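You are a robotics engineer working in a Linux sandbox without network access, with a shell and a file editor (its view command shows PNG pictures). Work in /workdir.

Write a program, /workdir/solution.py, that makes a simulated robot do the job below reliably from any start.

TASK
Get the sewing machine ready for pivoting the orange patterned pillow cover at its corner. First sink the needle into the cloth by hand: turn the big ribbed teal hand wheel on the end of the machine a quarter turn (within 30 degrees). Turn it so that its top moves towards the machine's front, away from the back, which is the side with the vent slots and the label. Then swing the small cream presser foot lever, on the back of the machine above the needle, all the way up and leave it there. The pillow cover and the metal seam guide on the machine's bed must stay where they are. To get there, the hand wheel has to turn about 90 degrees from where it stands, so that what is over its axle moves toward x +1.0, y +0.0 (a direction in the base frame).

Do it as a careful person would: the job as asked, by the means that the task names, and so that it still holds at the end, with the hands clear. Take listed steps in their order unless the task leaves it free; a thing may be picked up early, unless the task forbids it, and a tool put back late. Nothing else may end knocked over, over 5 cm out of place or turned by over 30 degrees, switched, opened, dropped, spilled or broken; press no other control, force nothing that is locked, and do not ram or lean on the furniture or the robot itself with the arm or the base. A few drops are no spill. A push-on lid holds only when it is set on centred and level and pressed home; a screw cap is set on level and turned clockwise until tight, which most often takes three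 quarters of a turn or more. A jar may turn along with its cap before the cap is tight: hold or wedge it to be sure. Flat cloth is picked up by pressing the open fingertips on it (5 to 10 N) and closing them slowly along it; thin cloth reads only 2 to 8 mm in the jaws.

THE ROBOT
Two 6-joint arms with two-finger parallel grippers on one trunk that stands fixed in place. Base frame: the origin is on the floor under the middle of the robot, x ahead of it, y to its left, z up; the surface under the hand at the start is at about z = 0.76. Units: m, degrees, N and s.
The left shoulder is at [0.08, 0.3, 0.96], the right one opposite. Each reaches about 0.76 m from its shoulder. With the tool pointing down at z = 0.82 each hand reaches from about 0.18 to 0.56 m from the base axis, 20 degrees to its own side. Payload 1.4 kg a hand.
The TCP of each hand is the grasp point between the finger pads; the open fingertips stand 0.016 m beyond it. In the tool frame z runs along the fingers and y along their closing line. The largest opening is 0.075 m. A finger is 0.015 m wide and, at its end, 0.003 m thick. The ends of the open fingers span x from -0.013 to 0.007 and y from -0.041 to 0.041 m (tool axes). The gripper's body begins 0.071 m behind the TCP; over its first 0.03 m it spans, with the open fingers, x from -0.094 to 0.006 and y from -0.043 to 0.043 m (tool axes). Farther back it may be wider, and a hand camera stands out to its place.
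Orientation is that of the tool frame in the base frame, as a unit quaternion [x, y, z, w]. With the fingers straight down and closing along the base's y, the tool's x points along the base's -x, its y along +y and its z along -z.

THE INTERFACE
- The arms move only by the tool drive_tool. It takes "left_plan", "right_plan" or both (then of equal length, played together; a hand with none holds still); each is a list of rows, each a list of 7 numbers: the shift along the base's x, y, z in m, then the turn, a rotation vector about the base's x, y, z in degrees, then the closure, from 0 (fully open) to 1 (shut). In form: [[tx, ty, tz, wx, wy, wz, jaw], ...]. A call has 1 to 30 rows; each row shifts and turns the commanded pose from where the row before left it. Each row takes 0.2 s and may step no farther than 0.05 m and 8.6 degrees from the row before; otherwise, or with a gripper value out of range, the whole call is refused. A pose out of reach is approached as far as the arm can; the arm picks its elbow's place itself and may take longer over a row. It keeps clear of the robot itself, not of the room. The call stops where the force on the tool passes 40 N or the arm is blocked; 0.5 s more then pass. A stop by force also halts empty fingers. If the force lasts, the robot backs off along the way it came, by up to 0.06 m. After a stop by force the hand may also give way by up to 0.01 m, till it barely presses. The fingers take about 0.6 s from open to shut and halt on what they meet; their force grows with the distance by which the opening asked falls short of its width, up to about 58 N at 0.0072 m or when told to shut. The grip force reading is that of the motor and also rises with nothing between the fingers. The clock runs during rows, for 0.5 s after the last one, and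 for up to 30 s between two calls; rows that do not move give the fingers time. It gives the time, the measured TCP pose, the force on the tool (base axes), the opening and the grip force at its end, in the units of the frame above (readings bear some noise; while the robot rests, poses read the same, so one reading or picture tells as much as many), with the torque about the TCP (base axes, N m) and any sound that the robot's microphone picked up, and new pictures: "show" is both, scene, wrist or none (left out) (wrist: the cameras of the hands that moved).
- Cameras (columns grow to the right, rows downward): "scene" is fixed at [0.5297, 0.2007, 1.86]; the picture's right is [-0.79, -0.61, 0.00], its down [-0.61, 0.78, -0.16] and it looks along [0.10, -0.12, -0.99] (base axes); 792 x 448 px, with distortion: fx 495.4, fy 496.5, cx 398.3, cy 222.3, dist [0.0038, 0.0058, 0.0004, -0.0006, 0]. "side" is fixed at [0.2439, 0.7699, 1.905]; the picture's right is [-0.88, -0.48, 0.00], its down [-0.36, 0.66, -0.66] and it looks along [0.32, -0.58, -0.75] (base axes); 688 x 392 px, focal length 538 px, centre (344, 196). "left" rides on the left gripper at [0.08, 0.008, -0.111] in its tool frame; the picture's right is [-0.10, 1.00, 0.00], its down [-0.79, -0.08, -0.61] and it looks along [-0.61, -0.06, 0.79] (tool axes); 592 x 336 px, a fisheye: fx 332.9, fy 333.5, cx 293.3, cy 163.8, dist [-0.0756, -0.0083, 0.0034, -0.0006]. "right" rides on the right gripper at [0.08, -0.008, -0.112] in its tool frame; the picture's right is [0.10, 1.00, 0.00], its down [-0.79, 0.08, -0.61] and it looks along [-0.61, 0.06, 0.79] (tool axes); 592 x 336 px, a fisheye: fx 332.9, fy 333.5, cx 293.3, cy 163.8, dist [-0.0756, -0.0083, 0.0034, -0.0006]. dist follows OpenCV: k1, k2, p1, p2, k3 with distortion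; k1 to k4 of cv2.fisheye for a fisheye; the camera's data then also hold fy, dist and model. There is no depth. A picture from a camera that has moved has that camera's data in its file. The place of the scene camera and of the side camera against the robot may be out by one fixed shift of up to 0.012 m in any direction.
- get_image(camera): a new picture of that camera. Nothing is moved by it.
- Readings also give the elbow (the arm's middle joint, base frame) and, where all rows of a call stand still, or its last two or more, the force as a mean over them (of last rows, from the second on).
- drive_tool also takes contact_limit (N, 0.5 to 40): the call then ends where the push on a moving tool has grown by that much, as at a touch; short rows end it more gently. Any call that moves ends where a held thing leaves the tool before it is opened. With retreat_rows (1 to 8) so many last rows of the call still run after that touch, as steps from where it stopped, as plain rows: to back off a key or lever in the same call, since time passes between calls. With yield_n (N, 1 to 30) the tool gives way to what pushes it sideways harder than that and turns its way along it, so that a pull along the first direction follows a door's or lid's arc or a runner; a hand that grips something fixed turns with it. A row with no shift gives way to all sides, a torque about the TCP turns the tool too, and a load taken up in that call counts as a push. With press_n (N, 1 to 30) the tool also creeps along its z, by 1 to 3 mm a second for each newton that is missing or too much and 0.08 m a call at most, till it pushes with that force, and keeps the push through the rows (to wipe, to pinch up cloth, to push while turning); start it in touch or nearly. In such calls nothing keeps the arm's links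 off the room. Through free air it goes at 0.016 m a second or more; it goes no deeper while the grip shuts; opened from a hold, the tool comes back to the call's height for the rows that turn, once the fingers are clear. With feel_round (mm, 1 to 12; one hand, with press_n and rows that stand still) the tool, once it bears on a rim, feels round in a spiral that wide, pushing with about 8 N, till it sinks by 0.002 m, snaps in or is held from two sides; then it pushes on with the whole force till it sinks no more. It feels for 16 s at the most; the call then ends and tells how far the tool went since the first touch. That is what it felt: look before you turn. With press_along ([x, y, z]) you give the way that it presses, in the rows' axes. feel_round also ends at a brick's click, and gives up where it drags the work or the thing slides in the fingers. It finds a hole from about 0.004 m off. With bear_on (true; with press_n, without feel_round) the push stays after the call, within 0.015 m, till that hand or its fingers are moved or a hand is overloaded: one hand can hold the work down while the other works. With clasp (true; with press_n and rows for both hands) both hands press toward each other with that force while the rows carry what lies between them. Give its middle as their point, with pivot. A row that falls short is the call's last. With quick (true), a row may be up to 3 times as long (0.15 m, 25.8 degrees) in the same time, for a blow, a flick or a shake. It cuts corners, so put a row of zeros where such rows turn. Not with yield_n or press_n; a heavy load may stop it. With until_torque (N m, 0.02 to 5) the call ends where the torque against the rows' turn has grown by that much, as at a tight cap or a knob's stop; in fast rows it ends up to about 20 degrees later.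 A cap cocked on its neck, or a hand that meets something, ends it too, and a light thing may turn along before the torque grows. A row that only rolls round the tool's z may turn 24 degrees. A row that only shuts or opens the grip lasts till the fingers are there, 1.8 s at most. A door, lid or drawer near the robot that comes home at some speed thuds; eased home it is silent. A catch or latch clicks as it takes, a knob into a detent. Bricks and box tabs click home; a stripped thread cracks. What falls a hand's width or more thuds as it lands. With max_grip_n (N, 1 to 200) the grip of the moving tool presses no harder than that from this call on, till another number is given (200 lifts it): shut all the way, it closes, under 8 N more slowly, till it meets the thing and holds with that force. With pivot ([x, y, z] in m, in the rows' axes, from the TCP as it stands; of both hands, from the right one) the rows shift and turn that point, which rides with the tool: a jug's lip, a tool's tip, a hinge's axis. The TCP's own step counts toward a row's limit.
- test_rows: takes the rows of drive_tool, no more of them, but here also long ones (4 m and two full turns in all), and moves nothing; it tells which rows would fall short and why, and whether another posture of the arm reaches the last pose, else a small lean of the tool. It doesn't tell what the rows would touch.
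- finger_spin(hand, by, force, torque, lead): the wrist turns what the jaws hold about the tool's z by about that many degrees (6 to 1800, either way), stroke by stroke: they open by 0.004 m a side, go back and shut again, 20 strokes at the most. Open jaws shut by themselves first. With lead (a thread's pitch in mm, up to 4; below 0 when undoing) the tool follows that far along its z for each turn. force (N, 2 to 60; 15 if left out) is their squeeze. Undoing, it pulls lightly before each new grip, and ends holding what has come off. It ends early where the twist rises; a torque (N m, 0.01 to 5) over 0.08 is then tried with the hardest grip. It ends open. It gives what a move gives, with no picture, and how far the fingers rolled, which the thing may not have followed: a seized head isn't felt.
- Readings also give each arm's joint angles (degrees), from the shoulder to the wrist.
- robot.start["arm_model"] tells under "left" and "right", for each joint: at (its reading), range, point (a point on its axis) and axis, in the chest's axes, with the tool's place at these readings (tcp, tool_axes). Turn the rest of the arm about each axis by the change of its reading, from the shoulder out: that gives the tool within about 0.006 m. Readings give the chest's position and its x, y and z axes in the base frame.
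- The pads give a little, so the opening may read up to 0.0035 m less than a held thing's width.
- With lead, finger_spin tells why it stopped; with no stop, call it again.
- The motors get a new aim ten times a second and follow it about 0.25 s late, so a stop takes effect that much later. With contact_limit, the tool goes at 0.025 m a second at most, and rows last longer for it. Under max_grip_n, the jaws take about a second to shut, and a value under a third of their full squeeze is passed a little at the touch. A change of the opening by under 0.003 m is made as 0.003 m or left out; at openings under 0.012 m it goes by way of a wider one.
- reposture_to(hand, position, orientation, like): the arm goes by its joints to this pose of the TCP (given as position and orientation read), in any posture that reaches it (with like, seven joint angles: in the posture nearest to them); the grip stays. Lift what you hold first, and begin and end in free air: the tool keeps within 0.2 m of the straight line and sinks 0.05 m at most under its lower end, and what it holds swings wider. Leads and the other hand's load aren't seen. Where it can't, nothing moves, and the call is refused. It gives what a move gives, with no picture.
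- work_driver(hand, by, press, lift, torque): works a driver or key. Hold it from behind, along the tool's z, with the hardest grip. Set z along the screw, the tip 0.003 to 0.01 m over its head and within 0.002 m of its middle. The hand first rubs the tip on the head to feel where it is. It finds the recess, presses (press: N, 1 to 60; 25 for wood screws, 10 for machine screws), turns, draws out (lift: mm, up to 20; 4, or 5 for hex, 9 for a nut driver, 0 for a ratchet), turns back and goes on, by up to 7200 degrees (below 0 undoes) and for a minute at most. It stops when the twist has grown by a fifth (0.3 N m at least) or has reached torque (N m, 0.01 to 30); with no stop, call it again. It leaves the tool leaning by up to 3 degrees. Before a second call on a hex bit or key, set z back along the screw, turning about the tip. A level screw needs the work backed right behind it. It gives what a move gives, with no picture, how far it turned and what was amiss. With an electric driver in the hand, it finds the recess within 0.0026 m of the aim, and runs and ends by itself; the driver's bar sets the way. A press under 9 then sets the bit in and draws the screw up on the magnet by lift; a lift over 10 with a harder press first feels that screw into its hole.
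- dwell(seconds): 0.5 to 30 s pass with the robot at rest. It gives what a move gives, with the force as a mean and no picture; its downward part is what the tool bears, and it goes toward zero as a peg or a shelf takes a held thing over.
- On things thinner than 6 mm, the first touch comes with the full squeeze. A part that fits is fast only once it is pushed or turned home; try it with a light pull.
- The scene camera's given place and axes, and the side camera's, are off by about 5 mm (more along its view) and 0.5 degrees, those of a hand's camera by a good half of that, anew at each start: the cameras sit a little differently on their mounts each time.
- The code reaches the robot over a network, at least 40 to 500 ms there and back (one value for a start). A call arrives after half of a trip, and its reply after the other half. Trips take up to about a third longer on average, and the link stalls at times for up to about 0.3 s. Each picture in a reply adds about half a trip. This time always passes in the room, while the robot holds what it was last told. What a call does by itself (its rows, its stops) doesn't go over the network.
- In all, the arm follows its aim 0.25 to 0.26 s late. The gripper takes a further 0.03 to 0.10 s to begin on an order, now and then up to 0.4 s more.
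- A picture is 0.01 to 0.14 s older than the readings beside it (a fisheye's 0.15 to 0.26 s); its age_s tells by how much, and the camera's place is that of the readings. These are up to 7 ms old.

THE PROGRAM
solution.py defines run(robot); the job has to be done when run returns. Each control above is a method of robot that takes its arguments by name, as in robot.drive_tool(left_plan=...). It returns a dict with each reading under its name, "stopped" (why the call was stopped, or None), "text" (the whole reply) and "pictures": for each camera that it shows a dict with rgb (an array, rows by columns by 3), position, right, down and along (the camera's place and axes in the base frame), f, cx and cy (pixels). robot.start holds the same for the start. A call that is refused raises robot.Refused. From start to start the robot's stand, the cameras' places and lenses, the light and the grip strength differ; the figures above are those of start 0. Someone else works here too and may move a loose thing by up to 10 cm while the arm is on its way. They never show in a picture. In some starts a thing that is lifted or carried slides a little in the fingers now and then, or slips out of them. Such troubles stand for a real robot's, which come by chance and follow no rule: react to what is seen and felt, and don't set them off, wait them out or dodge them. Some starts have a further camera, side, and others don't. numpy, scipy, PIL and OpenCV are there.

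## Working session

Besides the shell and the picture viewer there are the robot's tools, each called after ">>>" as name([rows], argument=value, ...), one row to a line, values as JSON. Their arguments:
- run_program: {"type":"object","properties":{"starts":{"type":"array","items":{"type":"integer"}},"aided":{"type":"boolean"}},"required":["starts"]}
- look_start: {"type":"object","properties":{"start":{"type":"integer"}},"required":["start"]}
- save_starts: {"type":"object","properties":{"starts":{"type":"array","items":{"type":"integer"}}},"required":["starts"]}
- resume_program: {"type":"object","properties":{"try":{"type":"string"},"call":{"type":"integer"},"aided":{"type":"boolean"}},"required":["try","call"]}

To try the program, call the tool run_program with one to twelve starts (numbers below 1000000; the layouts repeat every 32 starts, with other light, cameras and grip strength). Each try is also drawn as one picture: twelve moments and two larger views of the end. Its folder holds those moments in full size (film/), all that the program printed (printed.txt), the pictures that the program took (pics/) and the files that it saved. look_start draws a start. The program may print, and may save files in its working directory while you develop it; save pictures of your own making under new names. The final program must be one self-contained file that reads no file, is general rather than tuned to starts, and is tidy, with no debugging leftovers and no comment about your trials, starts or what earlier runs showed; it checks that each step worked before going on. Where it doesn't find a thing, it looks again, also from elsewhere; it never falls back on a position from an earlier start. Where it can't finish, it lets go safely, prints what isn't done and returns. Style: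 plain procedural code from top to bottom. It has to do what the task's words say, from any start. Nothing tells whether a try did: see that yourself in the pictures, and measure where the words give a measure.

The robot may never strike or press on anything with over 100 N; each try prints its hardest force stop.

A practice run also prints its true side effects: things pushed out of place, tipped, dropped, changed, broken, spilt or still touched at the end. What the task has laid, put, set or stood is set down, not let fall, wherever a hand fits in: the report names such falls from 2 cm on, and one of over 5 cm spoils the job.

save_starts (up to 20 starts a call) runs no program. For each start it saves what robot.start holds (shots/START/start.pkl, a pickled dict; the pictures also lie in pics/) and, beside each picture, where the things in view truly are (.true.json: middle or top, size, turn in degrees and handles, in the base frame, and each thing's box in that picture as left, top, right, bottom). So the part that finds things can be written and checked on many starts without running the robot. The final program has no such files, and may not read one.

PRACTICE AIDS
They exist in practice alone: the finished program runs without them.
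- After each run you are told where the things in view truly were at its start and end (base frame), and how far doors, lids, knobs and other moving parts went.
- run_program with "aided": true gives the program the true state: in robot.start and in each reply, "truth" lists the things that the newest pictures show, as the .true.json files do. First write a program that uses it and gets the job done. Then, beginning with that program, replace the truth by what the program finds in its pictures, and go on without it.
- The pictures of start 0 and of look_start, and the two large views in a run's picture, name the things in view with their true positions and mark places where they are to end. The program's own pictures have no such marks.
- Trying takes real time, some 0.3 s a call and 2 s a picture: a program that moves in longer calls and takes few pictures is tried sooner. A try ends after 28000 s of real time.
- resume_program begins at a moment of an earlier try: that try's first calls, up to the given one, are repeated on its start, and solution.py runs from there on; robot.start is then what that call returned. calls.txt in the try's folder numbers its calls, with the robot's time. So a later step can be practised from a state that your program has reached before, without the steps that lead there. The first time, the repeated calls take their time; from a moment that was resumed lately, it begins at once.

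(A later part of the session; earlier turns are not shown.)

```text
truly, parts that move: hand wheel turns from 0 (shut) to 360 (open) degrees: 0 at the start, -0.1 to 87.5 on the way, 87.5 at the end; presser foot lever turns from 0 (shut) to 70 (open) degrees: -0 at the start, -0 to 70 on the way, 68.9 at the end; power switch turns from -12 (shut) to 12 (open) degrees: 12 at the start, 12 to 12 on the way, 12 at the end; winder spindle turns from 0 (shut) to 360 (open) degrees: -0 at the start, -0 to -0 on the way, 0 at the end; stitch pattern dial turns from -60 (shut) to 60 (open) degrees: -60 at the start, -60 to -60 on the way, -60 at the end; stitch length dial turns from -90 (shut) to 90 (open) degrees: -30 at the start, -30 to -30 on the way, -30 at the end; carrying handle turns from 0 (shut) to 90 (open) degrees: -0 at the start, -0 to -0 on the way, -0 at the end; presser foot slides from -2 (shut) to 6 (open) mm: -0.9 at the start, -0.9 to 6 on the way, 5.9 at the end
The hand wheel is turned by 87 degrees.
The presser foot lever stands at 71 of 70 degrees.

start 47: the program ran to its end; ended at 142 s after 132 calls; force stops 0; side effects: none; picture: runs/018_start47/film.png
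truly, at the start (base frame, m): hand wheel middle [0.742, 0.21, 1.006], turned to 0.0 degrees (shut 0.0, open 360.0); presser foot lever middle [0.681, -0.11, 0.957], turned to -0.0 degrees (shut 0.0, open 70.0); pillow front panel middle [0.655, -0.189, 0.792], its own corners [[0.755, -0.313, 0.761], [0.767, -0.088, 0.843], [0.59, -0.042, 0.767], [0.656, -0.204, 0.766]], 71% lying open; magnetic seam guide middle [0.742, -0.076, 0.846], turned 90.0 degrees; thread spool middle [0.304, 0.308, 0.802], turned 90.0 degrees; thread spool middle [0.304, 0.256, 0.802], turned 90.0 degrees; thread spool middle [0.304, 0.36, 0.802], turned 90.0 degrees; thread spool middle [0.256, 0.308, 0.802], turned 90.0 degrees; thread spool middle [0.304, 0.412, 0.802], turned 90.0 degrees; thread spool middle [0.256, 0.256, 0.802], turned 90.0 degrees; thread spool middle [0.256, 0.36, 0.802], turned 90.0 degrees; thread rack middle [0.28, 0.36, 0.788], turned 90.0 degrees; practice square middle [0.5, 0.39, 0.76], its own corners [[0.565, 0.325, 0.76], [0.565, 0.455, 0.76], [0.435, 0.455, 0.76], [0.435, 0.325, 0.76]], 100% lying open; thread spool middle [0.256, 0.412, 0.802], turned 90.0 degrees; thread spool middle [0.304, 0.464, 0.802], turned 90.0 degrees; sewing machine cord middle [0.569, -0.206, 0.772]
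truly, at the end (base frame, m): hand wheel middle [0.742, 0.21, 1.006], turned to 89.8 degrees (shut 0.0, open 360.0); presser foot lever middle [0.677, -0.11, 0.995], turned to 68.9 degrees (shut 0.0, open 70.0); pillow front panel middle [0.654, -0.189, 0.792], its own corners [[0.755, -0.313, 0.761], [0.767, -0.088, 0.843], [0.59, -0.042, 0.767], [0.656, -0.204, 0.766]], 71% lying open; magnetic seam guide middle [0.742, -0.076, 0.846], turned 90.0 degrees; sewing machine cord middle [0.569, -0.206, 0.772]; pillow back panel middle [0.656, -0.189, 0.792], its own corners [[0.757, -0.313, 0.76], [0.767, -0.088, 0.841], [0.591, -0.042, 0.767], [0.659, -0.204, 0.767]], 71% lying open; presser foot middle [0.739, -0.099, 0.875], slid to 0.0059 (shut -0.002, open 0.006); carrying handle middle [0.715, -0.015, 1.06], turned to -0.0 degrees (shut 0.0, open 90.0); needle bar middle [0.749, -0.098, 0.877], slid to -0.0179 (shut -0.018, open 0.013); practice square middle [0.5, 0.39, 0.76], its own corners [[0.565, 0.325, 0.76], [0.565, 0.455, 0.76], [0.435, 0.455, 0.76], [0.435, 0.325, 0.76]], 100% lying open; winder spindle middle [0.758, 0.146, 1.062], turned to 0.0 degrees (shut 0.0, open 360.0); power switch middle [0.759, 0.2, 0.865], turned to 12.0 degrees (shut -12.0, open 12.0); bobbin middle [0.715, 0.328, 0.769], turned -150.0 degrees; empty bobbin middle [0.715, 0.358, 0.769], turned -110.0 degrees; sewing machine middle [0.768, 0.011, 0.931], turned 90.0 degrees; bobbin middle [0.715, 0.388, 0.769], turned -70.0 degrees
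truly, parts that move: hand wheel turns from 0 (shut) to 360 (open) degrees: 0 at the start, 0 to 90.3 on the way, 89.8 at the end; presser foot lever turns from 0 (shut) to 70 (open) degrees: -0 at the start, -0 to 70 on the way, 68.9 at the end; winder spindle turns from 0 (shut) to 360 (open) degrees: -0 at the start, -0 to -0 on the way, 0 at the end; power switch turns from -12 (shut) to 12 (open) degrees: 12 at the start, 12 to 12 on the way, 12 at the end; stitch pattern dial turns from -60 (shut) to 60 (open) degrees: -60 at the start, -60 to -60 on the way, -60 at the end; stitch length dial turns from -90 (shut) to 90 (open) degrees: -30 at the start, -30 to -30 on the way, -30 at the end; carrying handle turns from 0 (shut) to 90 (open) degrees: -0 at the start, -0 to -0 on the way, -0 at the end; presser foot slides from -2 (shut) to 6 (open) mm: -0.9 at the start, -0.9 to 6 on the way, 5.9 at the end
The hand wheel is turned by 89 degrees.
The presser foot lever stands at 70 of 70 degrees.

start 48: the program ran to its end; ended at 105 s after 103 calls; force stops 0; side effects: none; picture: runs/018_start48/film.png
truly, at the start (base frame, m): hand wheel middle [0.692, 0.16, 1.006], turned to 0.0 degrees (shut 0.0, open 360.0); presser foot lever middle [0.631, -0.16, 0.957], turned to -0.0 degrees (shut 0.0, open 70.0); pillow front panel middle [0.605, -0.239, 0.792], its own corners [[0.705, -0.363, 0.761], [0.717, -0.138, 0.843], [0.54, -0.092, 0.767], [0.606, -0.254, 0.766]], 71% lying open; magnetic seam guide middle [0.692, -0.126, 0.846], turned 90.0 degrees; practice square middle [0.45, 0.34, 0.76], its own corners [[0.515, 0.275, 0.76], [0.515, 0.405, 0.76], [0.385, 0.405, 0.76], [0.385, 0.275, 0.76]], 100% lying open; thread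 spool middle [0.254, 0.31, 0.802], turned 90.0 degrees; thread spool middle [0.254, 0.258, 0.802], turned 90.0 degrees; sewing machine cord middle [0.519, -0.256, 0.772]; thread spool middle [0.254, 0.362, 0.802], turned 90.0 degrees; thread spool middle [0.254, 0.206, 0.802], turned 90.0 degrees; thread spool middle [0.254, 0.414, 0.802], turned 90.0 degrees; thread rack middle [0.23, 0.31, 0.788], turned 90.0 degrees; thread spool middle [0.206, 0.31, 0.802], turned 90.0 degrees; thread spool middle [0.206, 0.258, 0.802], turned 90.0 degrees; thread spool middle [0.206, 0.362, 0.802], turned 90.0 degrees; thread spool middle [0.206, 0.206, 0.802], turned 90.0 degrees
truly, at the end (base frame, m): hand wheel middle [0.692, 0.16, 1.006], turned to 90.1 degrees (shut 0.0, open 360.0); presser foot lever middle [0.627, -0.16, 0.995], turned to 68.9 degrees (shut 0.0, open 70.0); pillow front panel middle [0.604, -0.239, 0.792], its own corners [[0.705, -0.363, 0.761], [0.717, -0.138, 0.843], [0.54, -0.092, 0.767], [0.606, -0.254, 0.766]], 71% lying open; magnetic seam guide middle [0.692, -0.126, 0.846], turned 90.0 degrees; sewing machine cord middle [0.519, -0.256, 0.772]; presser foot middle [0.689, -0.149, 0.875], slid to 0.0059 (shut -0.002, open 0.006); carrying handle middle [0.665, -0.065, 1.06], turned to -0.0 degrees (shut 0.0, open 90.0); needle bar middle [0.699, -0.148, 0.877], slid to -0.018 (shut -0.018, open 0.013); winder spindle middle [0.708, 0.096, 1.062], turned to -0.0 degrees (shut 0.0, open 360.0); practice square middle [0.45, 0.34, 0.76], its own corners [[0.515, 0.275, 0.76], [0.515, 0.405, 0.76], [0.385, 0.405, 0.76], [0.385, 0.275, 0.76]], 100% lying open; power switch middle [0.709, 0.15, 0.865], turned to 12.0 degrees (shut -12.0, open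 12.0); bobbin middle [0.665, 0.278, 0.769], turned -150.0 degrees; empty bobbin middle [0.665, 0.308, 0.769], turned -110.0 degrees; sewing machine middle [0.718, -0.039, 0.931], turned 90.0 degrees; stitch pattern dial middle [0.749, 0.09, 1.008], turned to -60.0 degrees (shut -60.0, open 60.0); thread spool middle [0.678, 0.028, 1.082], turned 90.0 degrees
truly, parts that move: hand wheel turns from 0 (shut) to 360 (open) degrees: 0 at the start, 0 to 90.1 on the way, 90.1 at the end; presser foot lever turns from 0 (shut) to 70 (open) degrees: -0 at the start, -0 to 70 on the way, 68.9 at the end; power switch turns from -12 (shut) to 12 (open) degrees: 12 at the start, 12 to 12 on the way, 12 at the end; winder spindle turns from 0 (shut) to 360 (open) degrees: -0 at the start, -0 to -0 on the way, -0 at the end; stitch pattern dial turns from -60 (shut) to 60 (open) degrees: -60 at the start, -60 to -60 on the way, -60 at the end; stitch length dial turns from -90 (shut) to 90 (open) degrees: -30 at the start, -30 to -30 on the way, -30 at the end; carrying handle turns from 0 (shut) to 90 (open) degrees: -0 at the start, -0 to -0 on the way, -0 at the end; presser foot slides from -2 (shut) to 6 (open) mm: -0.9 at the start, -0.9 to 6 on the way, 5.9 at the end
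The hand wheel is turned by 88 degrees.
The presser foot lever stands at 70 of 70 degrees.

start 49: the program ran to its end; ended at 121 s after 122 calls; force stops 0; side effects: none; picture: runs/018_start49/film.png
truly, at the start (base frame, m): hand wheel middle [0.742, 0.16, 1.006], turned to 0.0 degrees (shut 0.0, open 360.0); presser foot lever middle [0.681, -0.16, 0.957], turned to -0.0 degrees (shut 0.0, open 70.0); pillow front panel middle [0.655, -0.239, 0.792], its own corners [[0.755, -0.363, 0.761], [0.767, -0.138, 0.843], [0.59, -0.092, 0.767], [0.656, -0.254, 0.766]], 71% lying open; magnetic seam guide middle [0.742, -0.126, 0.846], turned 90.0 degrees; thread spool middle [0.304, 0.31, 0.802], turned 90.0 degrees; thread spool middle [0.304, 0.258, 0.802], turned 90.0 degrees; thread spool middle [0.304, 0.362, 0.802], turned 90.0 degrees; thread spool middle [0.304, 0.206, 0.802], turned 90.0 degrees; thread spool middle [0.256, 0.31, 0.802], turned 90.0 degrees; thread rack middle [0.28, 0.31, 0.788], turned 90.0 degrees; thread spool middle [0.256, 0.258, 0.802], turned 90.0 degrees; thread spool middle [0.304, 0.414, 0.802], turned 90.0 degrees; practice square middle [0.5, 0.34, 0.76], its own corners [[0.565, 0.275, 0.76], [0.565, 0.405, 0.76], [0.435, 0.405, 0.76], [0.435, 0.275, 0.76]], 100% lying open; thread spool middle [0.256, 0.362, 0.802], turned 90.0 degrees; thread spool middle [0.256, 0.206, 0.802], turned 90.0 degrees; thread spool middle [0.256, 0.414, 0.802], turned 90.0 degrees
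truly, at the end (base frame, m): hand wheel middle [0.742, 0.16, 1.006], turned to 94.0 degrees (shut 0.0, open 360.0); presser foot lever middle [0.677, -0.16, 0.995], turned to 68.9 degrees (shut 0.0, open 70.0); pillow front panel middle [0.654, -0.239, 0.792], its own corners [[0.755, -0.363, 0.761], [0.767, -0.138, 0.843], [0.59, -0.092, 0.767], [0.656, -0.254, 0.766]], 71% lying open; magnetic seam guide middle [0.742, -0.126, 0.846], turned 90.0 degrees; sewing machine cord middle [0.569, -0.256, 0.772]; pillow back panel middle [0.656, -0.239, 0.792], its own corners [[0.757, -0.363, 0.76], [0.767, -0.138, 0.841], [0.591, -0.092, 0.767], [0.659, -0.254, 0.767]], 71% lying open; presser foot middle [0.739, -0.149, 0.875], slid to 0.0059 (shut -0.002, open 0.006); carrying handle middle [0.715, -0.065, 1.06], turned to -0.0 degrees (shut 0.0, open 90.0); needle bar middle [0.749, -0.148, 0.877], slid to -0.0181 (shut -0.018, open 0.013); practice square middle [0.5, 0.34, 0.76], its own corners [[0.565, 0.275, 0.76], [0.565, 0.405, 0.76], [0.435, 0.405, 0.76], [0.435, 0.275, 0.76]], 100% lying open; winder spindle middle [0.758, 0.096, 1.062], turned to 0.0 degrees (shut 0.0, open 360.0); thread tension dial middle [0.799, -0.195, 1.008], turned to -0.0 degrees (shut -80.0, open 80.0); sewing machine middle [0.768, -0.039, 0.931], turned 90.0 degrees; power switch middle [0.759, 0.15, 0.865], turned to 12.0 degrees (shut -12.0, open 12.0); thread spool middle [0.728, 0.028, 1.082], turned 90.0 degrees; bobbin middle [0.715, 0.278, 0.769], turned -150.0 degrees
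truly, parts that move: hand wheel turns from 0 (shut) to 360 (open) degrees: 0 at the start, -0.1 to 94 on the way, 94 at the end; presser foot lever turns from 0 (shut) to 70 (open) degrees: -0 at the start, -0 to 70 on the way, 68.9 at the end; winder spindle turns from 0 (shut) to 360 (open) degrees: -0 at the start, -0 to -0 on the way, 0 at the end; power switch turns from -12 (shut) to 12 (open) degrees: 12 at the start, 12 to 12 on the way, 12 at the end; stitch pattern dial turns from -60 (shut) to 60 (open) degrees: -60 at the start, -60 to -60 on the way, -60 at the end; stitch length dial turns from -90 (shut) to 90 (open) degrees: -30 at the start, -30 to -30 on the way, -30 at the end; carrying handle turns from 0 (shut) to 90 (open) degrees: -0 at the start, -0 to -0 on the way, -0 at the end; presser foot slides from -2 (shut) to 6 (open) mm: -0.9 at the start, -0.9 to 6 on the way, 5.9 at the end
The hand wheel is turned by 94 degrees.
The presser foot lever stands at 71 of 70 degrees.

start 50: the program ran to its end; ended at 145 s after 118 calls; force stops 0; side effects: none; picture: runs/018_start50/film.png
truly, at the start (base frame, m): hand wheel middle [0.742, 0.21, 1.006], turned to 0.0 degrees (shut 0.0, open 360.0); presser foot lever middle [0.681, -0.11, 0.957], turned to -0.0 degrees (shut 0.0, open 70.0); pillow front panel middle [0.655, -0.189, 0.792], its own corners [[0.755, -0.313, 0.761], [0.767, -0.088, 0.843], [0.59, -0.042, 0.767], [0.656, -0.204, 0.766]], 71% lying open; magnetic seam guide middle [0.742, -0.076, 0.846], turned 90.0 degrees; thread spool middle [0.304, 0.308, 0.802], turned 90.0 degrees; thread spool middle [0.304, 0.256, 0.802], turned 90.0 degrees; thread spool middle [0.304, 0.36, 0.802], turned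 90.0 degrees; thread spool middle [0.256, 0.308, 0.802], turned 90.0 degrees; thread spool middle [0.256, 0.256, 0.802], turned 90.0 degrees; thread spool middle [0.304, 0.412, 0.802], turned 90.0 degrees; thread spool middle [0.256, 0.36, 0.802], turned 90.0 degrees; thread rack middle [0.28, 0.36, 0.788], turned 90.0 degrees; practice square middle [0.5, 0.39, 0.76], its own corners [[0.565, 0.325, 0.76], [0.565, 0.455, 0.76], [0.435, 0.455, 0.76], [0.435, 0.325, 0.76]], 100% lying open; thread spool middle [0.256, 0.412, 0.802], turned 90.0 degrees; thread spool middle [0.304, 0.464, 0.802], turned 90.0 degrees; sewing machine cord middle [0.569, -0.206, 0.772]
truly, at the end (base frame, m): hand wheel middle [0.742, 0.21, 1.006], turned to 87.6 degrees (shut 0.0, open 360.0); presser foot lever middle [0.677, -0.11, 0.995], turned to 68.9 degrees (shut 0.0, open 70.0); pillow front panel middle [0.654, -0.189, 0.792], its own corners [[0.755, -0.313, 0.761], [0.767, -0.088, 0.843], [0.59, -0.042, 0.767], [0.656, -0.204, 0.766]], 71% lying open; magnetic seam guide middle [0.742, -0.076, 0.846], turned 90.0 degrees; sewing machine cord middle [0.569, -0.206, 0.772]; presser foot middle [0.739, -0.099, 0.875], slid to 0.0059 (shut -0.002, open 0.006); needle bar middle [0.749, -0.098, 0.877], slid to -0.0178 (shut -0.018, open 0.013); carrying handle middle [0.715, -0.015, 1.06], turned to -0.0 degrees (shut 0.0, open 90.0); practice square middle [0.5, 0.39, 0.76], its own corners [[0.565, 0.325, 0.76], [0.565, 0.455, 0.76], [0.435, 0.455, 0.76], [0.435, 0.325, 0.76]], 100% lying open; thread tension dial middle [0.799, -0.145, 1.008], turned to 0.0 degrees (shut -80.0, open 80.0); winder spindle middle [0.758, 0.146, 1.062], turned to 0.0 degrees (shut 0.0, open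 360.0); sewing machine middle [0.768, 0.011, 0.931], turned 90.0 degrees; power switch middle [0.759, 0.2, 0.865], turned to 12.0 degrees (shut -12.0, open 12.0); bobbin middle [0.715, 0.328, 0.769], turned -150.0 degrees; empty bobbin middle [0.715, 0.358, 0.769], turned -110.0 degrees; bobbin middle [0.715, 0.388, 0.769], turned -70.0 degrees
truly, parts that move: hand wheel turns from 0 (shut) to 360 (open) degrees: 0 at the start, 0 to 87.6 on the way, 87.6 at the end; presser foot lever turns from 0 (shut) to 70 (open) degrees: -0 at the start, -0 to 70 on the way, 68.9 at the end; winder spindle turns from 0 (shut) to 360 (open) degrees: -0 at the start, -0 to -0 on the way, 0 at the end; stitch pattern dial turns from -60 (shut) to 60 (open) degrees: -60 at the start, -60 to -60 on the way, -60 at the end; carrying handle turns from 0 (shut) to 90 (open) degrees: -0 at the start, -0 to -0 on the way, -0 at the end; power switch turns from -12 (shut) to 12 (open) degrees: 12 at the start, 12 to 12 on the way, 12 at the end; stitch length dial turns from -90 (shut) to 90 (open) degrees: -30 at the start, -30 to -30 on the way, -30 at the end; presser foot slides from -2 (shut) to 6 (open) mm: -0.9 at the start, -0.9 to 6 on the way, 5.9 at the end
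The hand wheel is turned by 88 degrees.
The presser foot lever stands at 66 of 70 degrees.

start 51: the program ran to its end; ended at 160 s after 117 calls; force stops 0; side effects: none; picture: runs/018_start51/film.png
truly, at the start (base frame, m): hand wheel middle [0.692, 0.16, 1.006], turned to 0.0 degrees (shut 0.0, open 360.0); presser foot lever middle [0.631, -0.16, 0.957], turned to -0.0 degrees (shut 0.0, open 70.0); pillow front panel middle [0.605, -0.239, 0.792], its own corners [[0.705, -0.363, 0.761], [0.717, -0.138, 0.843], [0.54, -0.092, 0.767], [0.606, -0.254, 0.766]], 71% lying open; magnetic seam guide middle [0.692, -0.126, 0.846], turned 90.0 degrees; practice square middle [0.45, 0.34, 0.76], its own corners [[0.515, 0.275, 0.76], [0.515, 0.405, 0.76], [0.385, 0.405, 0.76], [0.385, 0.275, 0.76]], 100% lying open; thread spool middle [0.254, 0.31, 0.802], turned 90.0 degrees; thread spool middle [0.254, 0.258, 0.802], turned 90.0 degrees; sewing machine cord middle [0.519, -0.256, 0.772]; thread spool middle [0.254, 0.362, 0.802], turned 90.0 degrees; thread spool middle [0.254, 0.206, 0.802], turned 90.0 degrees; thread spool middle [0.254, 0.414, 0.802], turned 90.0 degrees; thread rack middle [0.23, 0.31, 0.788], turned 90.0 degrees; thread spool middle [0.206, 0.31, 0.802], turned 90.0 degrees; thread spool middle [0.206, 0.258, 0.802], turned 90.0 degrees; thread spool middle [0.206, 0.362, 0.802], turned 90.0 degrees; thread spool middle [0.206, 0.206, 0.802], turned 90.0 degrees
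truly, at the end (base frame, m): hand wheel middle [0.692, 0.16, 1.006], turned to 88.0 degrees (shut 0.0, open 360.0); presser foot lever middle [0.627, -0.16, 0.995], turned to 69.0 degrees (shut 0.0, open 70.0); pillow front panel middle [0.604, -0.239, 0.792], its own corners [[0.705, -0.363, 0.761], [0.717, -0.138, 0.843], [0.54, -0.092, 0.767], [0.606, -0.254, 0.766]], 71% lying open; magnetic seam guide middle [0.692, -0.126, 0.846], turned 90.0 degrees; sewing machine cord middle [0.519, -0.256, 0.772]; presser foot middle [0.689, -0.149, 0.875], slid to 0.0059 (shut -0.002, open 0.006); carrying handle middle [0.665, -0.065, 1.06], turned to -0.0 degrees (shut 0.0, open 90.0); needle bar middle [0.699, -0.148, 0.877], slid to -0.0179 (shut -0.018, open 0.013); practice square middle [0.45, 0.34, 0.76], its own corners [[0.515, 0.275, 0.76], [0.515, 0.405, 0.76], [0.385, 0.405, 0.76], [0.385, 0.275, 0.76]], 100% lying open; winder spindle middle [0.708, 0.096, 1.062], turned to -0.0 degrees (shut 0.0, open 360.0); thread tension dial middle [0.749, -0.195, 1.008], turned to -0.0 degrees (shut -80.0, open 80.0); sewing machine middle [0.718, -0.039, 0.931], turned 90.0 degrees; power switch middle [0.709, 0.15, 0.865], turned to 12.0 degrees (shut -12.0, open 12.0); thread spool middle [0.678, 0.028, 1.082], turned 90.0 degrees; bobbin middle [0.665, 0.278, 0.769], turned -150.0 degrees; stitch pattern dial middle [0.749, 0.09, 1.008], turned to -60.0 degrees (shut -60.0, open 60.0)
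truly, parts that move: hand wheel turns from 0 (shut) to 360 (open) degrees: 0 at the start, 0 to 88 on the way, 88 at the end; presser foot lever turns from 0 (shut) to 70 (open) degrees: -0 at the start, -0 to 70 on the way, 69 at the end; winder spindle turns from 0 (shut) to 360 (open) degrees: -0 at the start, -0 to -0 on the way, -0 at the end; power switch turns from -12 (shut) to 12 (open) degrees: 12 at the start, 12 to 12 on the way, 12 at the end; stitch pattern dial turns from -60 (shut) to 60 (open) degrees: -60 at the start, -60 to -60 on the way, -60 at the end; stitch length dial turns from -90 (shut) to 90 (open) degrees: -30 at the start, -30 to -30 on the way, -30 at the end; carrying handle turns from 0 (shut) to 90 (open) degrees: -0 at the start, -0 to -0 on the way, -0 at the end; presser foot slides from -2 (shut) to 6 (open) mm: -0.9 at the start, -0.9 to 6 on the way, 5.9 at the end
The hand wheel is turned by 89 degrees.
The presser foot lever stands at 66 of 70 degrees.

start 1000: the program ran to its end; ended at 126 s after 110 calls; force stops 0; side effects: none; picture: runs/018_start1000/film.png
truly, at the start (base frame, m): hand wheel middle [0.742, 0.16, 1.006], turned to 0.0 degrees (shut 0.0, open 360.0); presser foot lever middle [0.681, -0.16, 0.957], turned to -0.0 degrees (shut 0.0, open 70.0); pillow front panel middle [0.655, -0.239, 0.792], its own corners [[0.755, -0.363, 0.761], [0.767, -0.138, 0.843], [0.59, -0.092, 0.767], [0.656, -0.254, 0.766]], 71% lying open; magnetic seam guide middle [0.742, -0.126, 0.846], turned 90.0 degrees; thread spool middle [0.304, 0.31, 0.802], turned 90.0 degrees; thread spool middle [0.304, 0.258, 0.802], turned 90.0 degrees; thread spool middle [0.304, 0.362, 0.802], turned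 90.0 degrees; thread spool middle [0.304, 0.206, 0.802], turned 90.0 degrees; thread spool middle [0.256, 0.31, 0.802], turned 90.0 degrees; practice square middle [0.5, 0.34, 0.76], its own corners [[0.565, 0.275, 0.76], [0.565, 0.405, 0.76], [0.435, 0.405, 0.76], [0.435, 0.275, 0.76]], 100% lying open; thread rack middle [0.28, 0.31, 0.788], turned 90.0 degrees; thread spool middle [0.256, 0.258, 0.802], turned 90.0 degrees; thread spool middle [0.304, 0.414, 0.802], turned 90.0 degrees; thread spool middle [0.256, 0.362, 0.802], turned 90.0 degrees; thread spool middle [0.256, 0.206, 0.802], turned 90.0 degrees; thread spool middle [0.256, 0.414, 0.802], turned 90.0 degrees
truly, at the end (base frame, m): hand wheel middle [0.742, 0.16, 1.006], turned to 91.2 degrees (shut 0.0, open 360.0); presser foot lever middle [0.677, -0.16, 0.995], turned to 68.9 degrees (shut 0.0, open 70.0); pillow front panel middle [0.654, -0.239, 0.792], its own corners [[0.755, -0.363, 0.761], [0.767, -0.138, 0.843], [0.59, -0.092, 0.767], [0.656, -0.254, 0.766]], 71% lying open; magnetic seam guide middle [0.742, -0.126, 0.846], turned 90.0 degrees; sewing machine cord middle [0.569, -0.256, 0.772]; pillow back panel middle [0.656, -0.239, 0.792], its own corners [[0.757, -0.363, 0.76], [0.767, -0.138, 0.841], [0.591, -0.092, 0.767], [0.659, -0.254, 0.767]], 71% lying open; presser foot middle [0.739, -0.149, 0.875], slid to 0.0059 (shut -0.002, open 0.006); carrying handle middle [0.715, -0.065, 1.06], turned to -0.0 degrees (shut 0.0, open 90.0); needle bar middle [0.749, -0.148, 0.877], slid to -0.018 (shut -0.018, open 0.013); practice square middle [0.5, 0.34, 0.76], its own corners [[0.565, 0.275, 0.76], [0.565, 0.405, 0.76], [0.435, 0.405, 0.76], [0.435, 0.275, 0.76]], 100% lying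 open; winder spindle middle [0.758, 0.096, 1.062], turned to -0.0 degrees (shut 0.0, open 360.0); power switch middle [0.759, 0.15, 0.865], turned to 12.0 degrees (shut -12.0, open 12.0); thread tension dial middle [0.799, -0.195, 1.008], turned to 0.0 degrees (shut -80.0, open 80.0); bobbin middle [0.715, 0.278, 0.769], turned -150.0 degrees; empty bobbin middle [0.715, 0.308, 0.769], turned -110.0 degrees; sewing machine middle [0.768, -0.039, 0.931], turned 90.0 degrees
truly, parts that move: hand wheel turns from 0 (shut) to 360 (open) degrees: 0 at the start, -0.1 to 91.2 on the way, 91.2 at the end; presser foot lever turns from 0 (shut) to 70 (open) degrees: -0 at the start, -0 to 70 on the way, 68.9 at the end; winder spindle turns from 0 (shut) to 360 (open) degrees: -0 at the start, -0 to -0 on the way, -0 at the end; stitch pattern dial turns from -60 (shut) to 60 (open) degrees: -60 at the start, -60 to -60 on the way, -60 at the end; power switch turns from -12 (shut) to 12 (open) degrees: 12 at the start, 12 to 12 on the way, 12 at the end; stitch length dial turns from -90 (shut) to 90 (open) degrees: -30 at the start, -30 to -30 on the way, -30 at the end; carrying handle turns from 0 (shut) to 90 (open) degrees: -0 at the start, -0 to -0 on the way, -0 at the end; presser foot slides from -2 (shut) to 6 (open) mm: -0.9 at the start, -0.9 to 6 on the way, 5.9 at the end
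The hand wheel is turned by 89 degrees.
The presser foot lever stands at 67 of 70 degrees.

start 2001: the program ran to its end; ended at 143 s after 122 calls; force stops 0; side effects: none; picture: runs/018_start2001/film.png
truly, at the start (base frame, m): hand wheel middle [0.742, 0.16, 1.006], turned to 0.0 degrees (shut 0.0, open 360.0); presser foot lever middle [0.681, -0.16, 0.957], turned to -0.0 degrees (shut 0.0, open 70.0); pillow front panel middle [0.655, -0.239, 0.792], its own corners [[0.755, -0.363, 0.761], [0.767, -0.138, 0.843], [0.59, -0.092, 0.767], [0.656, -0.254, 0.766]], 71% lying open; magnetic seam guide middle [0.742, -0.126, 0.846], turned 90.0 degrees; thread spool middle [0.304, 0.31, 0.802], turned 90.0 degrees; thread spool middle [0.304, 0.258, 0.802], turned 90.0 degrees; thread spool middle [0.304, 0.362, 0.802], turned 90.0 degrees; thread spool middle [0.304, 0.206, 0.802], turned 90.0 degrees; thread spool middle [0.256, 0.31, 0.802], turned 90.0 degrees; thread spool middle [0.256, 0.258, 0.802], turned 90.0 degrees; thread rack middle [0.28, 0.31, 0.788], turned 90.0 degrees; thread spool middle [0.304, 0.414, 0.802], turned 90.0 degrees; practice square middle [0.5, 0.34, 0.76], its own corners [[0.565, 0.275, 0.76], [0.565, 0.405, 0.76], [0.435, 0.405, 0.76], [0.435, 0.275, 0.76]], 100% lying open; thread spool middle [0.256, 0.362, 0.802], turned 90.0 degrees; thread spool middle [0.256, 0.206, 0.802], turned 90.0 degrees; thread spool middle [0.256, 0.414, 0.802], turned 90.0 degrees
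truly, at the end (base frame, m): hand wheel middle [0.742, 0.16, 1.006], turned to 91.6 degrees (shut 0.0, open 360.0); presser foot lever middle [0.677, -0.16, 0.995], turned to 68.9 degrees (shut 0.0, open 70.0); pillow front panel middle [0.654, -0.239, 0.792], its own corners [[0.755, -0.363, 0.761], [0.767, -0.138, 0.843], [0.59, -0.092, 0.767], [0.656, -0.254, 0.766]], 71% lying open; magnetic seam guide middle [0.742, -0.126, 0.846], turned 90.0 degrees; sewing machine cord middle [0.569, -0.256, 0.772]; presser foot middle [0.739, -0.149, 0.875], slid to 0.0059 (shut -0.002, open 0.006); carrying handle middle [0.715, -0.065, 1.06], turned to -0.0 degrees (shut 0.0, open 90.0); needle bar middle [0.749, -0.148, 0.877], slid to -0.018 (shut -0.018, open 0.013); practice square middle [0.5, 0.34, 0.76], its own corners [[0.565, 0.275, 0.76], [0.565, 0.405, 0.76], [0.435, 0.405, 0.76], [0.435, 0.275, 0.76]], 100% lying open; thread tension dial middle [0.799, -0.195, 1.008], turned to -0.0 degrees (shut -80.0, open 80.0); winder spindle middle [0.758, 0.096, 1.062], turned to 0.0 degrees (shut 0.0, open 360.0); sewing machine middle [0.768, -0.039, 0.931], turned 90.0 degrees; power switch middle [0.759, 0.15, 0.865], turned to 12.0 degrees (shut -12.0, open 12.0); thread spool middle [0.304, 0.258, 0.802], turned 90.0 degrees; thread spool middle [0.728, 0.028, 1.082], turned 90.0 degrees; thread spool middle [0.304, 0.31, 0.802], turned 90.0 degrees
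truly, parts that move: hand wheel turns from 0 (shut) to 360 (open) degrees: 0 at the start, -0.1 to 91.6 on the way, 91.6 at the end; presser foot lever turns from 0 (shut) to 70 (open) degrees: -0 at the start, -0 to 70 on the way, 68.9 at the end; winder spindle turns from 0 (shut) to 360 (open) degrees: -0 at the start, -0 to -0 on the way, 0 at the end; stitch pattern dial turns from -60 (shut) to 60 (open) degrees: -60 at the start, -60 to -60 on the way, -60 at the end; power switch turns from -12 (shut) to 12 (open) degrees: 12 at the start, 12 to 12 on the way, 12 at the end; stitch length dial turns from -90 (shut) to 90 (open) degrees: -30 at the start, -30 to -30 on the way, -30 at the end; carrying handle turns from 0 (shut) to 90 (open) degrees: -0 at the start, -0 to -0 on the way, -0 at the end; presser foot slides from -2 (shut) to 6 (open) mm: -0.9 at the start, -0.9 to 6 on the way, 5.9 at the end
The hand wheel is turned by 91 degrees.
The presser foot lever stands at 65 of 70 degrees.

start 30003: the program ran to its end; ended at 90 s after 94 calls; force stops 0; side effects: none; picture: runs/018_start30003/film.png
truly, at the start (base frame, m): hand wheel middle [0.692, 0.16, 1.006], turned to 0.0 degrees (shut 0.0, open 360.0); presser foot lever middle [0.631, -0.16, 0.957], turned to -0.0 degrees (shut 0.0, open 70.0); pillow front panel middle [0.605, -0.239, 0.792], its own corners [[0.705, -0.363, 0.761], [0.717, -0.138, 0.843], [0.54, -0.092, 0.767], [0.606, -0.254, 0.766]], 71% lying open; magnetic seam guide middle [0.692, -0.126, 0.846], turned 90.0 degrees; practice square middle [0.45, 0.34, 0.76], its own corners [[0.515, 0.275, 0.76], [0.515, 0.405, 0.76], [0.385, 0.405, 0.76], [0.385, 0.275, 0.76]], 100% lying open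; thread spool middle [0.254, 0.31, 0.802], turned 90.0 degrees; thread spool middle [0.254, 0.258, 0.802], turned 90.0 degrees; sewing machine cord middle [0.519, -0.256, 0.772]; thread spool middle [0.254, 0.362, 0.802], turned 90.0 degrees; thread spool middle [0.254, 0.206, 0.802], turned 90.0 degrees; thread spool middle [0.254, 0.414, 0.802], turned 90.0 degrees; thread rack middle [0.23, 0.31, 0.788], turned 90.0 degrees; thread spool middle [0.206, 0.31, 0.802], turned 90.0 degrees; thread spool middle [0.206, 0.258, 0.802], turned 90.0 degrees; thread spool middle [0.206, 0.206, 0.802], turned 90.0 degrees; pillow back panel middle [0.606, -0.239, 0.792], its own corners [[0.707, -0.363, 0.76], [0.717, -0.138, 0.841], [0.541, -0.092, 0.767], [0.609, -0.254, 0.767]], 71% lying open
truly, at the end (base frame, m): hand wheel middle [0.692, 0.16, 1.006], turned to 88.2 degrees (shut 0.0, open 360.0); presser foot lever middle [0.627, -0.16, 0.995], turned to 68.9 degrees (shut 0.0, open 70.0); pillow front panel middle [0.604, -0.239, 0.792], its own corners [[0.705, -0.363, 0.761], [0.717, -0.138, 0.843], [0.54, -0.092, 0.767], [0.606, -0.254, 0.766]], 71% lying open; magnetic seam guide middle [0.692, -0.126, 0.846], turned 90.0 degrees; sewing machine cord middle [0.519, -0.256, 0.772]; pillow back panel middle [0.606, -0.239, 0.792], its own corners [[0.707, -0.363, 0.76], [0.718, -0.138, 0.841], [0.541, -0.092, 0.767], [0.609, -0.254, 0.767]], 71% lying open; presser foot middle [0.689, -0.149, 0.875], slid to 0.0059 (shut -0.002, open 0.006); needle bar middle [0.699, -0.148, 0.877], slid to -0.0179 (shut -0.018, open 0.013); carrying handle middle [0.665, -0.065, 1.06], turned to -0.0 degrees (shut 0.0, open 90.0); practice square middle [0.45, 0.34, 0.76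], its own corners [[0.515, 0.275, 0.76], [0.515, 0.405, 0.76], [0.385, 0.405, 0.76], [0.385, 0.275, 0.76]], 100% lying open; thread tension dial middle [0.749, -0.195, 1.008], turned to -0.0 degrees (shut -80.0, open 80.0); winder spindle middle [0.708, 0.096, 1.062], turned to -0.0 degrees (shut 0.0, open 360.0); sewing machine middle [0.718, -0.039, 0.931], turned 90.0 degrees; power switch middle [0.709, 0.15, 0.865], turned to 12.0 degrees (shut -12.0, open 12.0); thread spool middle [0.678, 0.028, 1.082], turned 90.0 degrees; bobbin middle [0.665, 0.278, 0.769], turned -150.0 degrees
truly, parts that move: hand wheel turns from 0 (shut) to 360 (open) degrees: 0 at the start, 0 to 88.2 on the way, 88.2 at the end; presser foot lever turns from 0 (shut) to 70 (open) degrees: -0 at the start, -0 to 70 on the way, 68.9 at the end; power switch turns from -12 (shut) to 12 (open) degrees: 12 at the start, 12 to 12 on the way, 12 at the end; presser foot slides from -2 (shut) to 6 (open) mm: -0.9 at the start, -0.9 to 6 on the way, 5.9 at the end; winder spindle turns from 0 (shut) to 360 (open) degrees: -0 at the start, -0 to -0 on the way, -0 at the end; stitch pattern dial turns from -60 (shut) to 60 (open) degrees: -60 at the start, -60 to -60 on the way, -60 at the end; stitch length dial turns from -90 (shut) to 90 (open) degrees: -30 at the start, -30 to -30 on the way, -30 at the end; carrying handle turns from 0 (shut) to 90 (open) degrees: -0 at the start, -0 to -0 on the way, -0 at the end
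The hand wheel is turned by 90 degrees.
The presser foot lever stands at 68 of 70 degrees.

start 777777: the program ran to its end; ended at 124 s after 114 calls; force stops 0; side effects: none; picture: runs/018_start777777/film.png
truly, at the start (base frame, m): hand wheel middle [0.742, 0.16, 1.006], turned to 0.0 degrees (shut 0.0, open 360.0); presser foot lever middle [0.681, -0.16, 0.957], turned to -0.0 degrees (shut 0.0, open 70.0); pillow front panel middle [0.655, -0.239, 0.792], its own corners [[0.755, -0.363, 0.761], [0.767, -0.138, 0.843], [0.59, -0.092, 0.767], [0.656, -0.254, 0.766]], 71% lying open; magnetic seam guide middle [0.742, -0.126, 0.846], turned 90.0 degrees; thread spool middle [0.304, 0.31, 0.802], turned 90.0 degrees; thread spool middle [0.304, 0.258, 0.802], turned 90.0 degrees; thread spool middle [0.304, 0.362, 0.802], turned 90.0 degrees; thread spool middle [0.304, 0.206, 0.802], turned 90.0 degrees; thread spool middle [0.256, 0.31, 0.802], turned 90.0 degrees; thread spool middle [0.256, 0.258, 0.802], turned 90.0 degrees; thread rack middle [0.28, 0.31, 0.788], turned 90.0 degrees; thread spool middle [0.304, 0.414, 0.802], turned 90.0 degrees; practice square middle [0.5, 0.34, 0.76], its own corners [[0.565, 0.275, 0.76], [0.565, 0.405, 0.76], [0.435, 0.405, 0.76], [0.435, 0.275, 0.76]], 100% lying open; thread spool middle [0.256, 0.362, 0.802], turned 90.0 degrees; thread spool middle [0.256, 0.206, 0.802], turned 90.0 degrees; thread spool middle [0.256, 0.414, 0.802], turned 90.0 degrees
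truly, at the end (base frame, m): hand wheel middle [0.742, 0.16, 1.006], turned to 91.4 degrees (shut 0.0, open 360.0); presser foot lever middle [0.677, -0.16, 0.995], turned to 68.9 degrees (shut 0.0, open 70.0); pillow front panel middle [0.654, -0.239, 0.792], its own corners [[0.755, -0.363, 0.761], [0.767, -0.138, 0.843], [0.59, -0.092, 0.767], [0.656, -0.254, 0.766]], 71% lying open; magnetic seam guide middle [0.742, -0.126, 0.846], turned 90.0 degrees; sewing machine cord middle [0.569, -0.256, 0.772]; pillow back panel middle [0.656, -0.239, 0.792], its own corners [[0.757, -0.363, 0.76], [0.767, -0.138, 0.841], [0.591, -0.092, 0.767], [0.659, -0.254, 0.767]], 71% lying open; presser foot middle [0.739, -0.149, 0.875], slid to 0.0059 (shut -0.002, open 0.006); carrying handle middle [0.715, -0.065, 1.06], turned to -0.0 degrees (shut 0.0, open 90.0); needle bar middle [0.749, -0.148, 0.877], slid to -0.018 (shut -0.018, open 0.013); practice square middle [0.5, 0.34, 0.76], its own corners [[0.565, 0.275, 0.76], [0.565, 0.405, 0.76], [0.435, 0.405, 0.76], [0.435, 0.275, 0.76]], 100% lying open; thread tension dial middle [0.799, -0.195, 1.008], turned to -0.0 degrees (shut -80.0, open 80.0); winder spindle middle [0.758, 0.096, 1.062], turned to -0.0 degrees (shut 0.0, open 360.0); sewing machine middle [0.768, -0.039, 0.931], turned 90.0 degrees; power switch middle [0.759, 0.15, 0.865], turned to 12.0 degrees (shut -12.0, open 12.0); thread spool middle [0.304, 0.258, 0.802], turned 90.0 degrees; thread spool middle [0.304, 0.31, 0.802], turned 90.0 degrees
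truly, parts that move: hand wheel turns from 0 (shut) to 360 (open) degrees: 0 at the start, 0 to 91.4 on the way, 91.4 at the end; presser foot lever turns from 0 (shut) to 70 (open) degrees: -0 at the start, -0 to 70 on the way, 68.9 at the end; winder spindle turns from 0 (shut) to 360 (open) degrees: -0 at the start, -0 to -0 on the way, -0 at the end; power switch turns from -12 (shut) to 12 (open) degrees: 12 at the start, 12 to 12 on the way, 12 at the end; stitch pattern dial turns from -60 (shut) to 60 (open) degrees: -60 at the start, -60 to -60 on the way, -60 at the end; stitch length dial turns from -90 (shut) to 90 (open) degrees: -30 at the start, -30 to -30 on the way, -30 at the end; carrying handle turns from 0 (shut) to 90 (open) degrees: -0 at the start, -0 to -0 on the way, -0 at the end; presser foot slides from -2 (shut) to 6 (open) mm: -0.9 at the start, -0.9 to 6 on the way, 5.9 at the end
The hand wheel is turned by 91 degrees.
The presser foot lever stands at 68 of 70 degrees.
```

View /workdir/runs/018_start51/film.png

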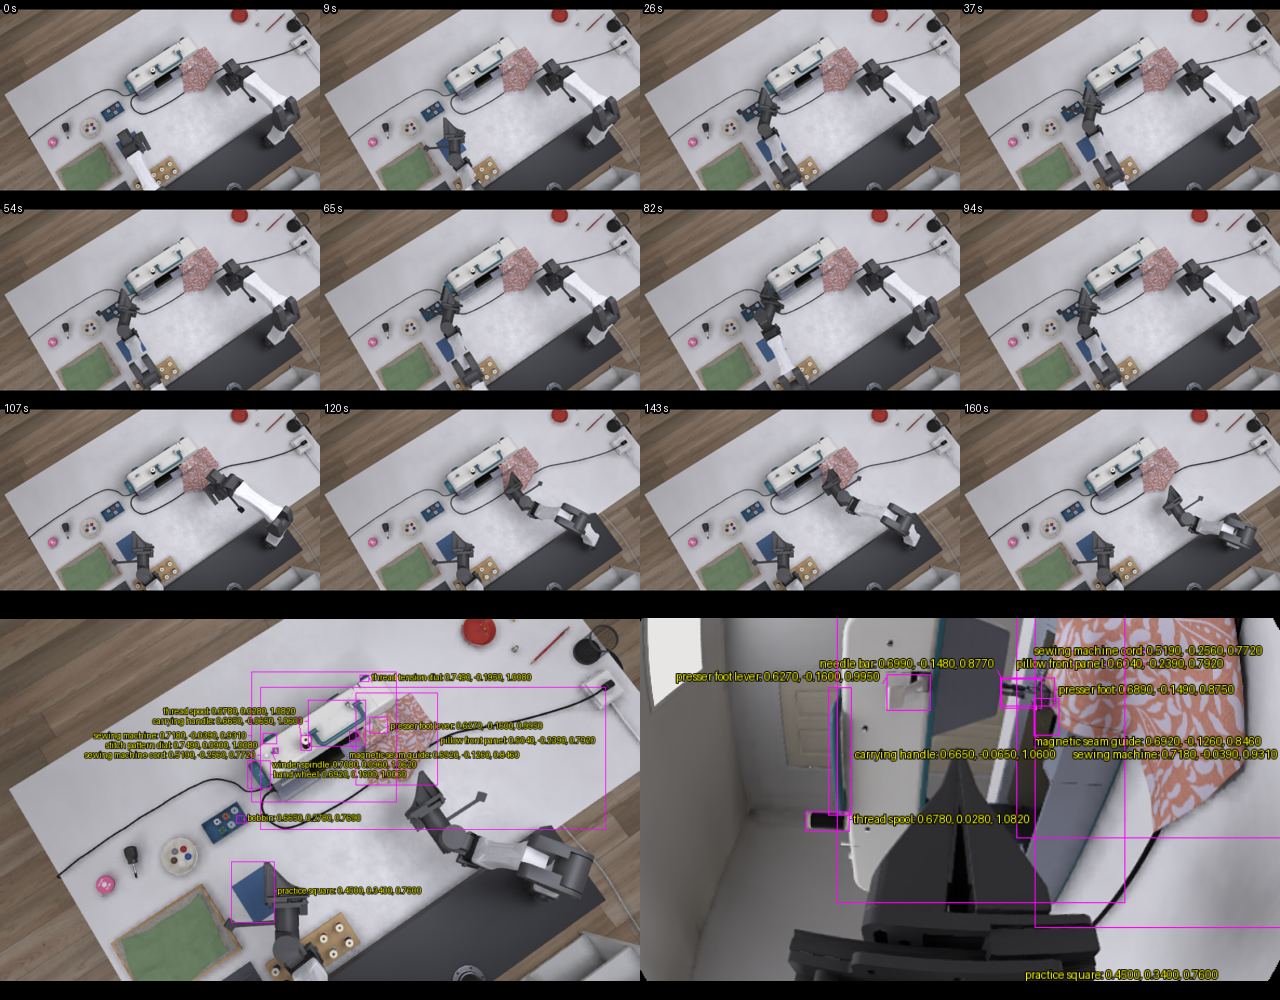

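```bash
cd /workdir && cmp solution.py runs/018_start777777/solution.py && echo "solution.py is the version that was run" && grep -cE 'open\(|pickle|truth|_spy|Proxy' solution.py; tail -14 solution.py; for d in runs/018_*; do echo $d $(ls $d/pics/*.png | sed 's/.*_//' | sort | uniq -c | tr '\n' ' '); done
```

```text
solution.py is the version that was run
0


def run(robot):
    left, right = new_arm(robot, "left"), new_arm(robot, "right")
    arm, undone = left, "turning the hand wheel and raising the presser foot lever"
    try:
        raise_and_calibrate(robot, left)
        turn_wheel(robot, left, locate_machine(robot, left))
        arm, undone = right, "raising the presser foot lever"
        raise_and_calibrate(robot, right)
        lift_lever(robot, right, locate_machine(robot, left))
    except (Unfinished, robot.Refused) as trouble:
        print(f"Not done: {undone} ({trouble}).")
        let_go(robot, arm)
runs/018_start1000 10 left.png 5 right.png 3 scene.png 1 side.png
runs/018_start2001 10 left.png 5 right.png 3 scene.png 1 side.png
runs/018_start30003 8 left.png 5 right.png 3 scene.png 1 side.png
runs/018_start43 8 left.png 5 right.png 3 scene.png 1 side.png
runs/018_start45 8 left.png 5 right.png 3 scene.png 1 side.png
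runs/018_start46 11 left.png 5 right.png 3 scene.png 1 side.png
runs/018_start47 9 left.png 5 right.png 3 scene.png 1 side.png
runs/018_start48 8 left.png 5 right.png 3 scene.png 1 side.png
runs/018_start49 9 left.png 5 right.png 3 scene.png 1 side.png
runs/018_start50 7 left.png 5 right.png 3 scene.png 1 side.png
runs/018_start51 8 left.png 5 right.png 3 scene.png 1 side.png
runs/018_start777777 9 left.png 5 right.png 3 scene.png 1 side.png
```

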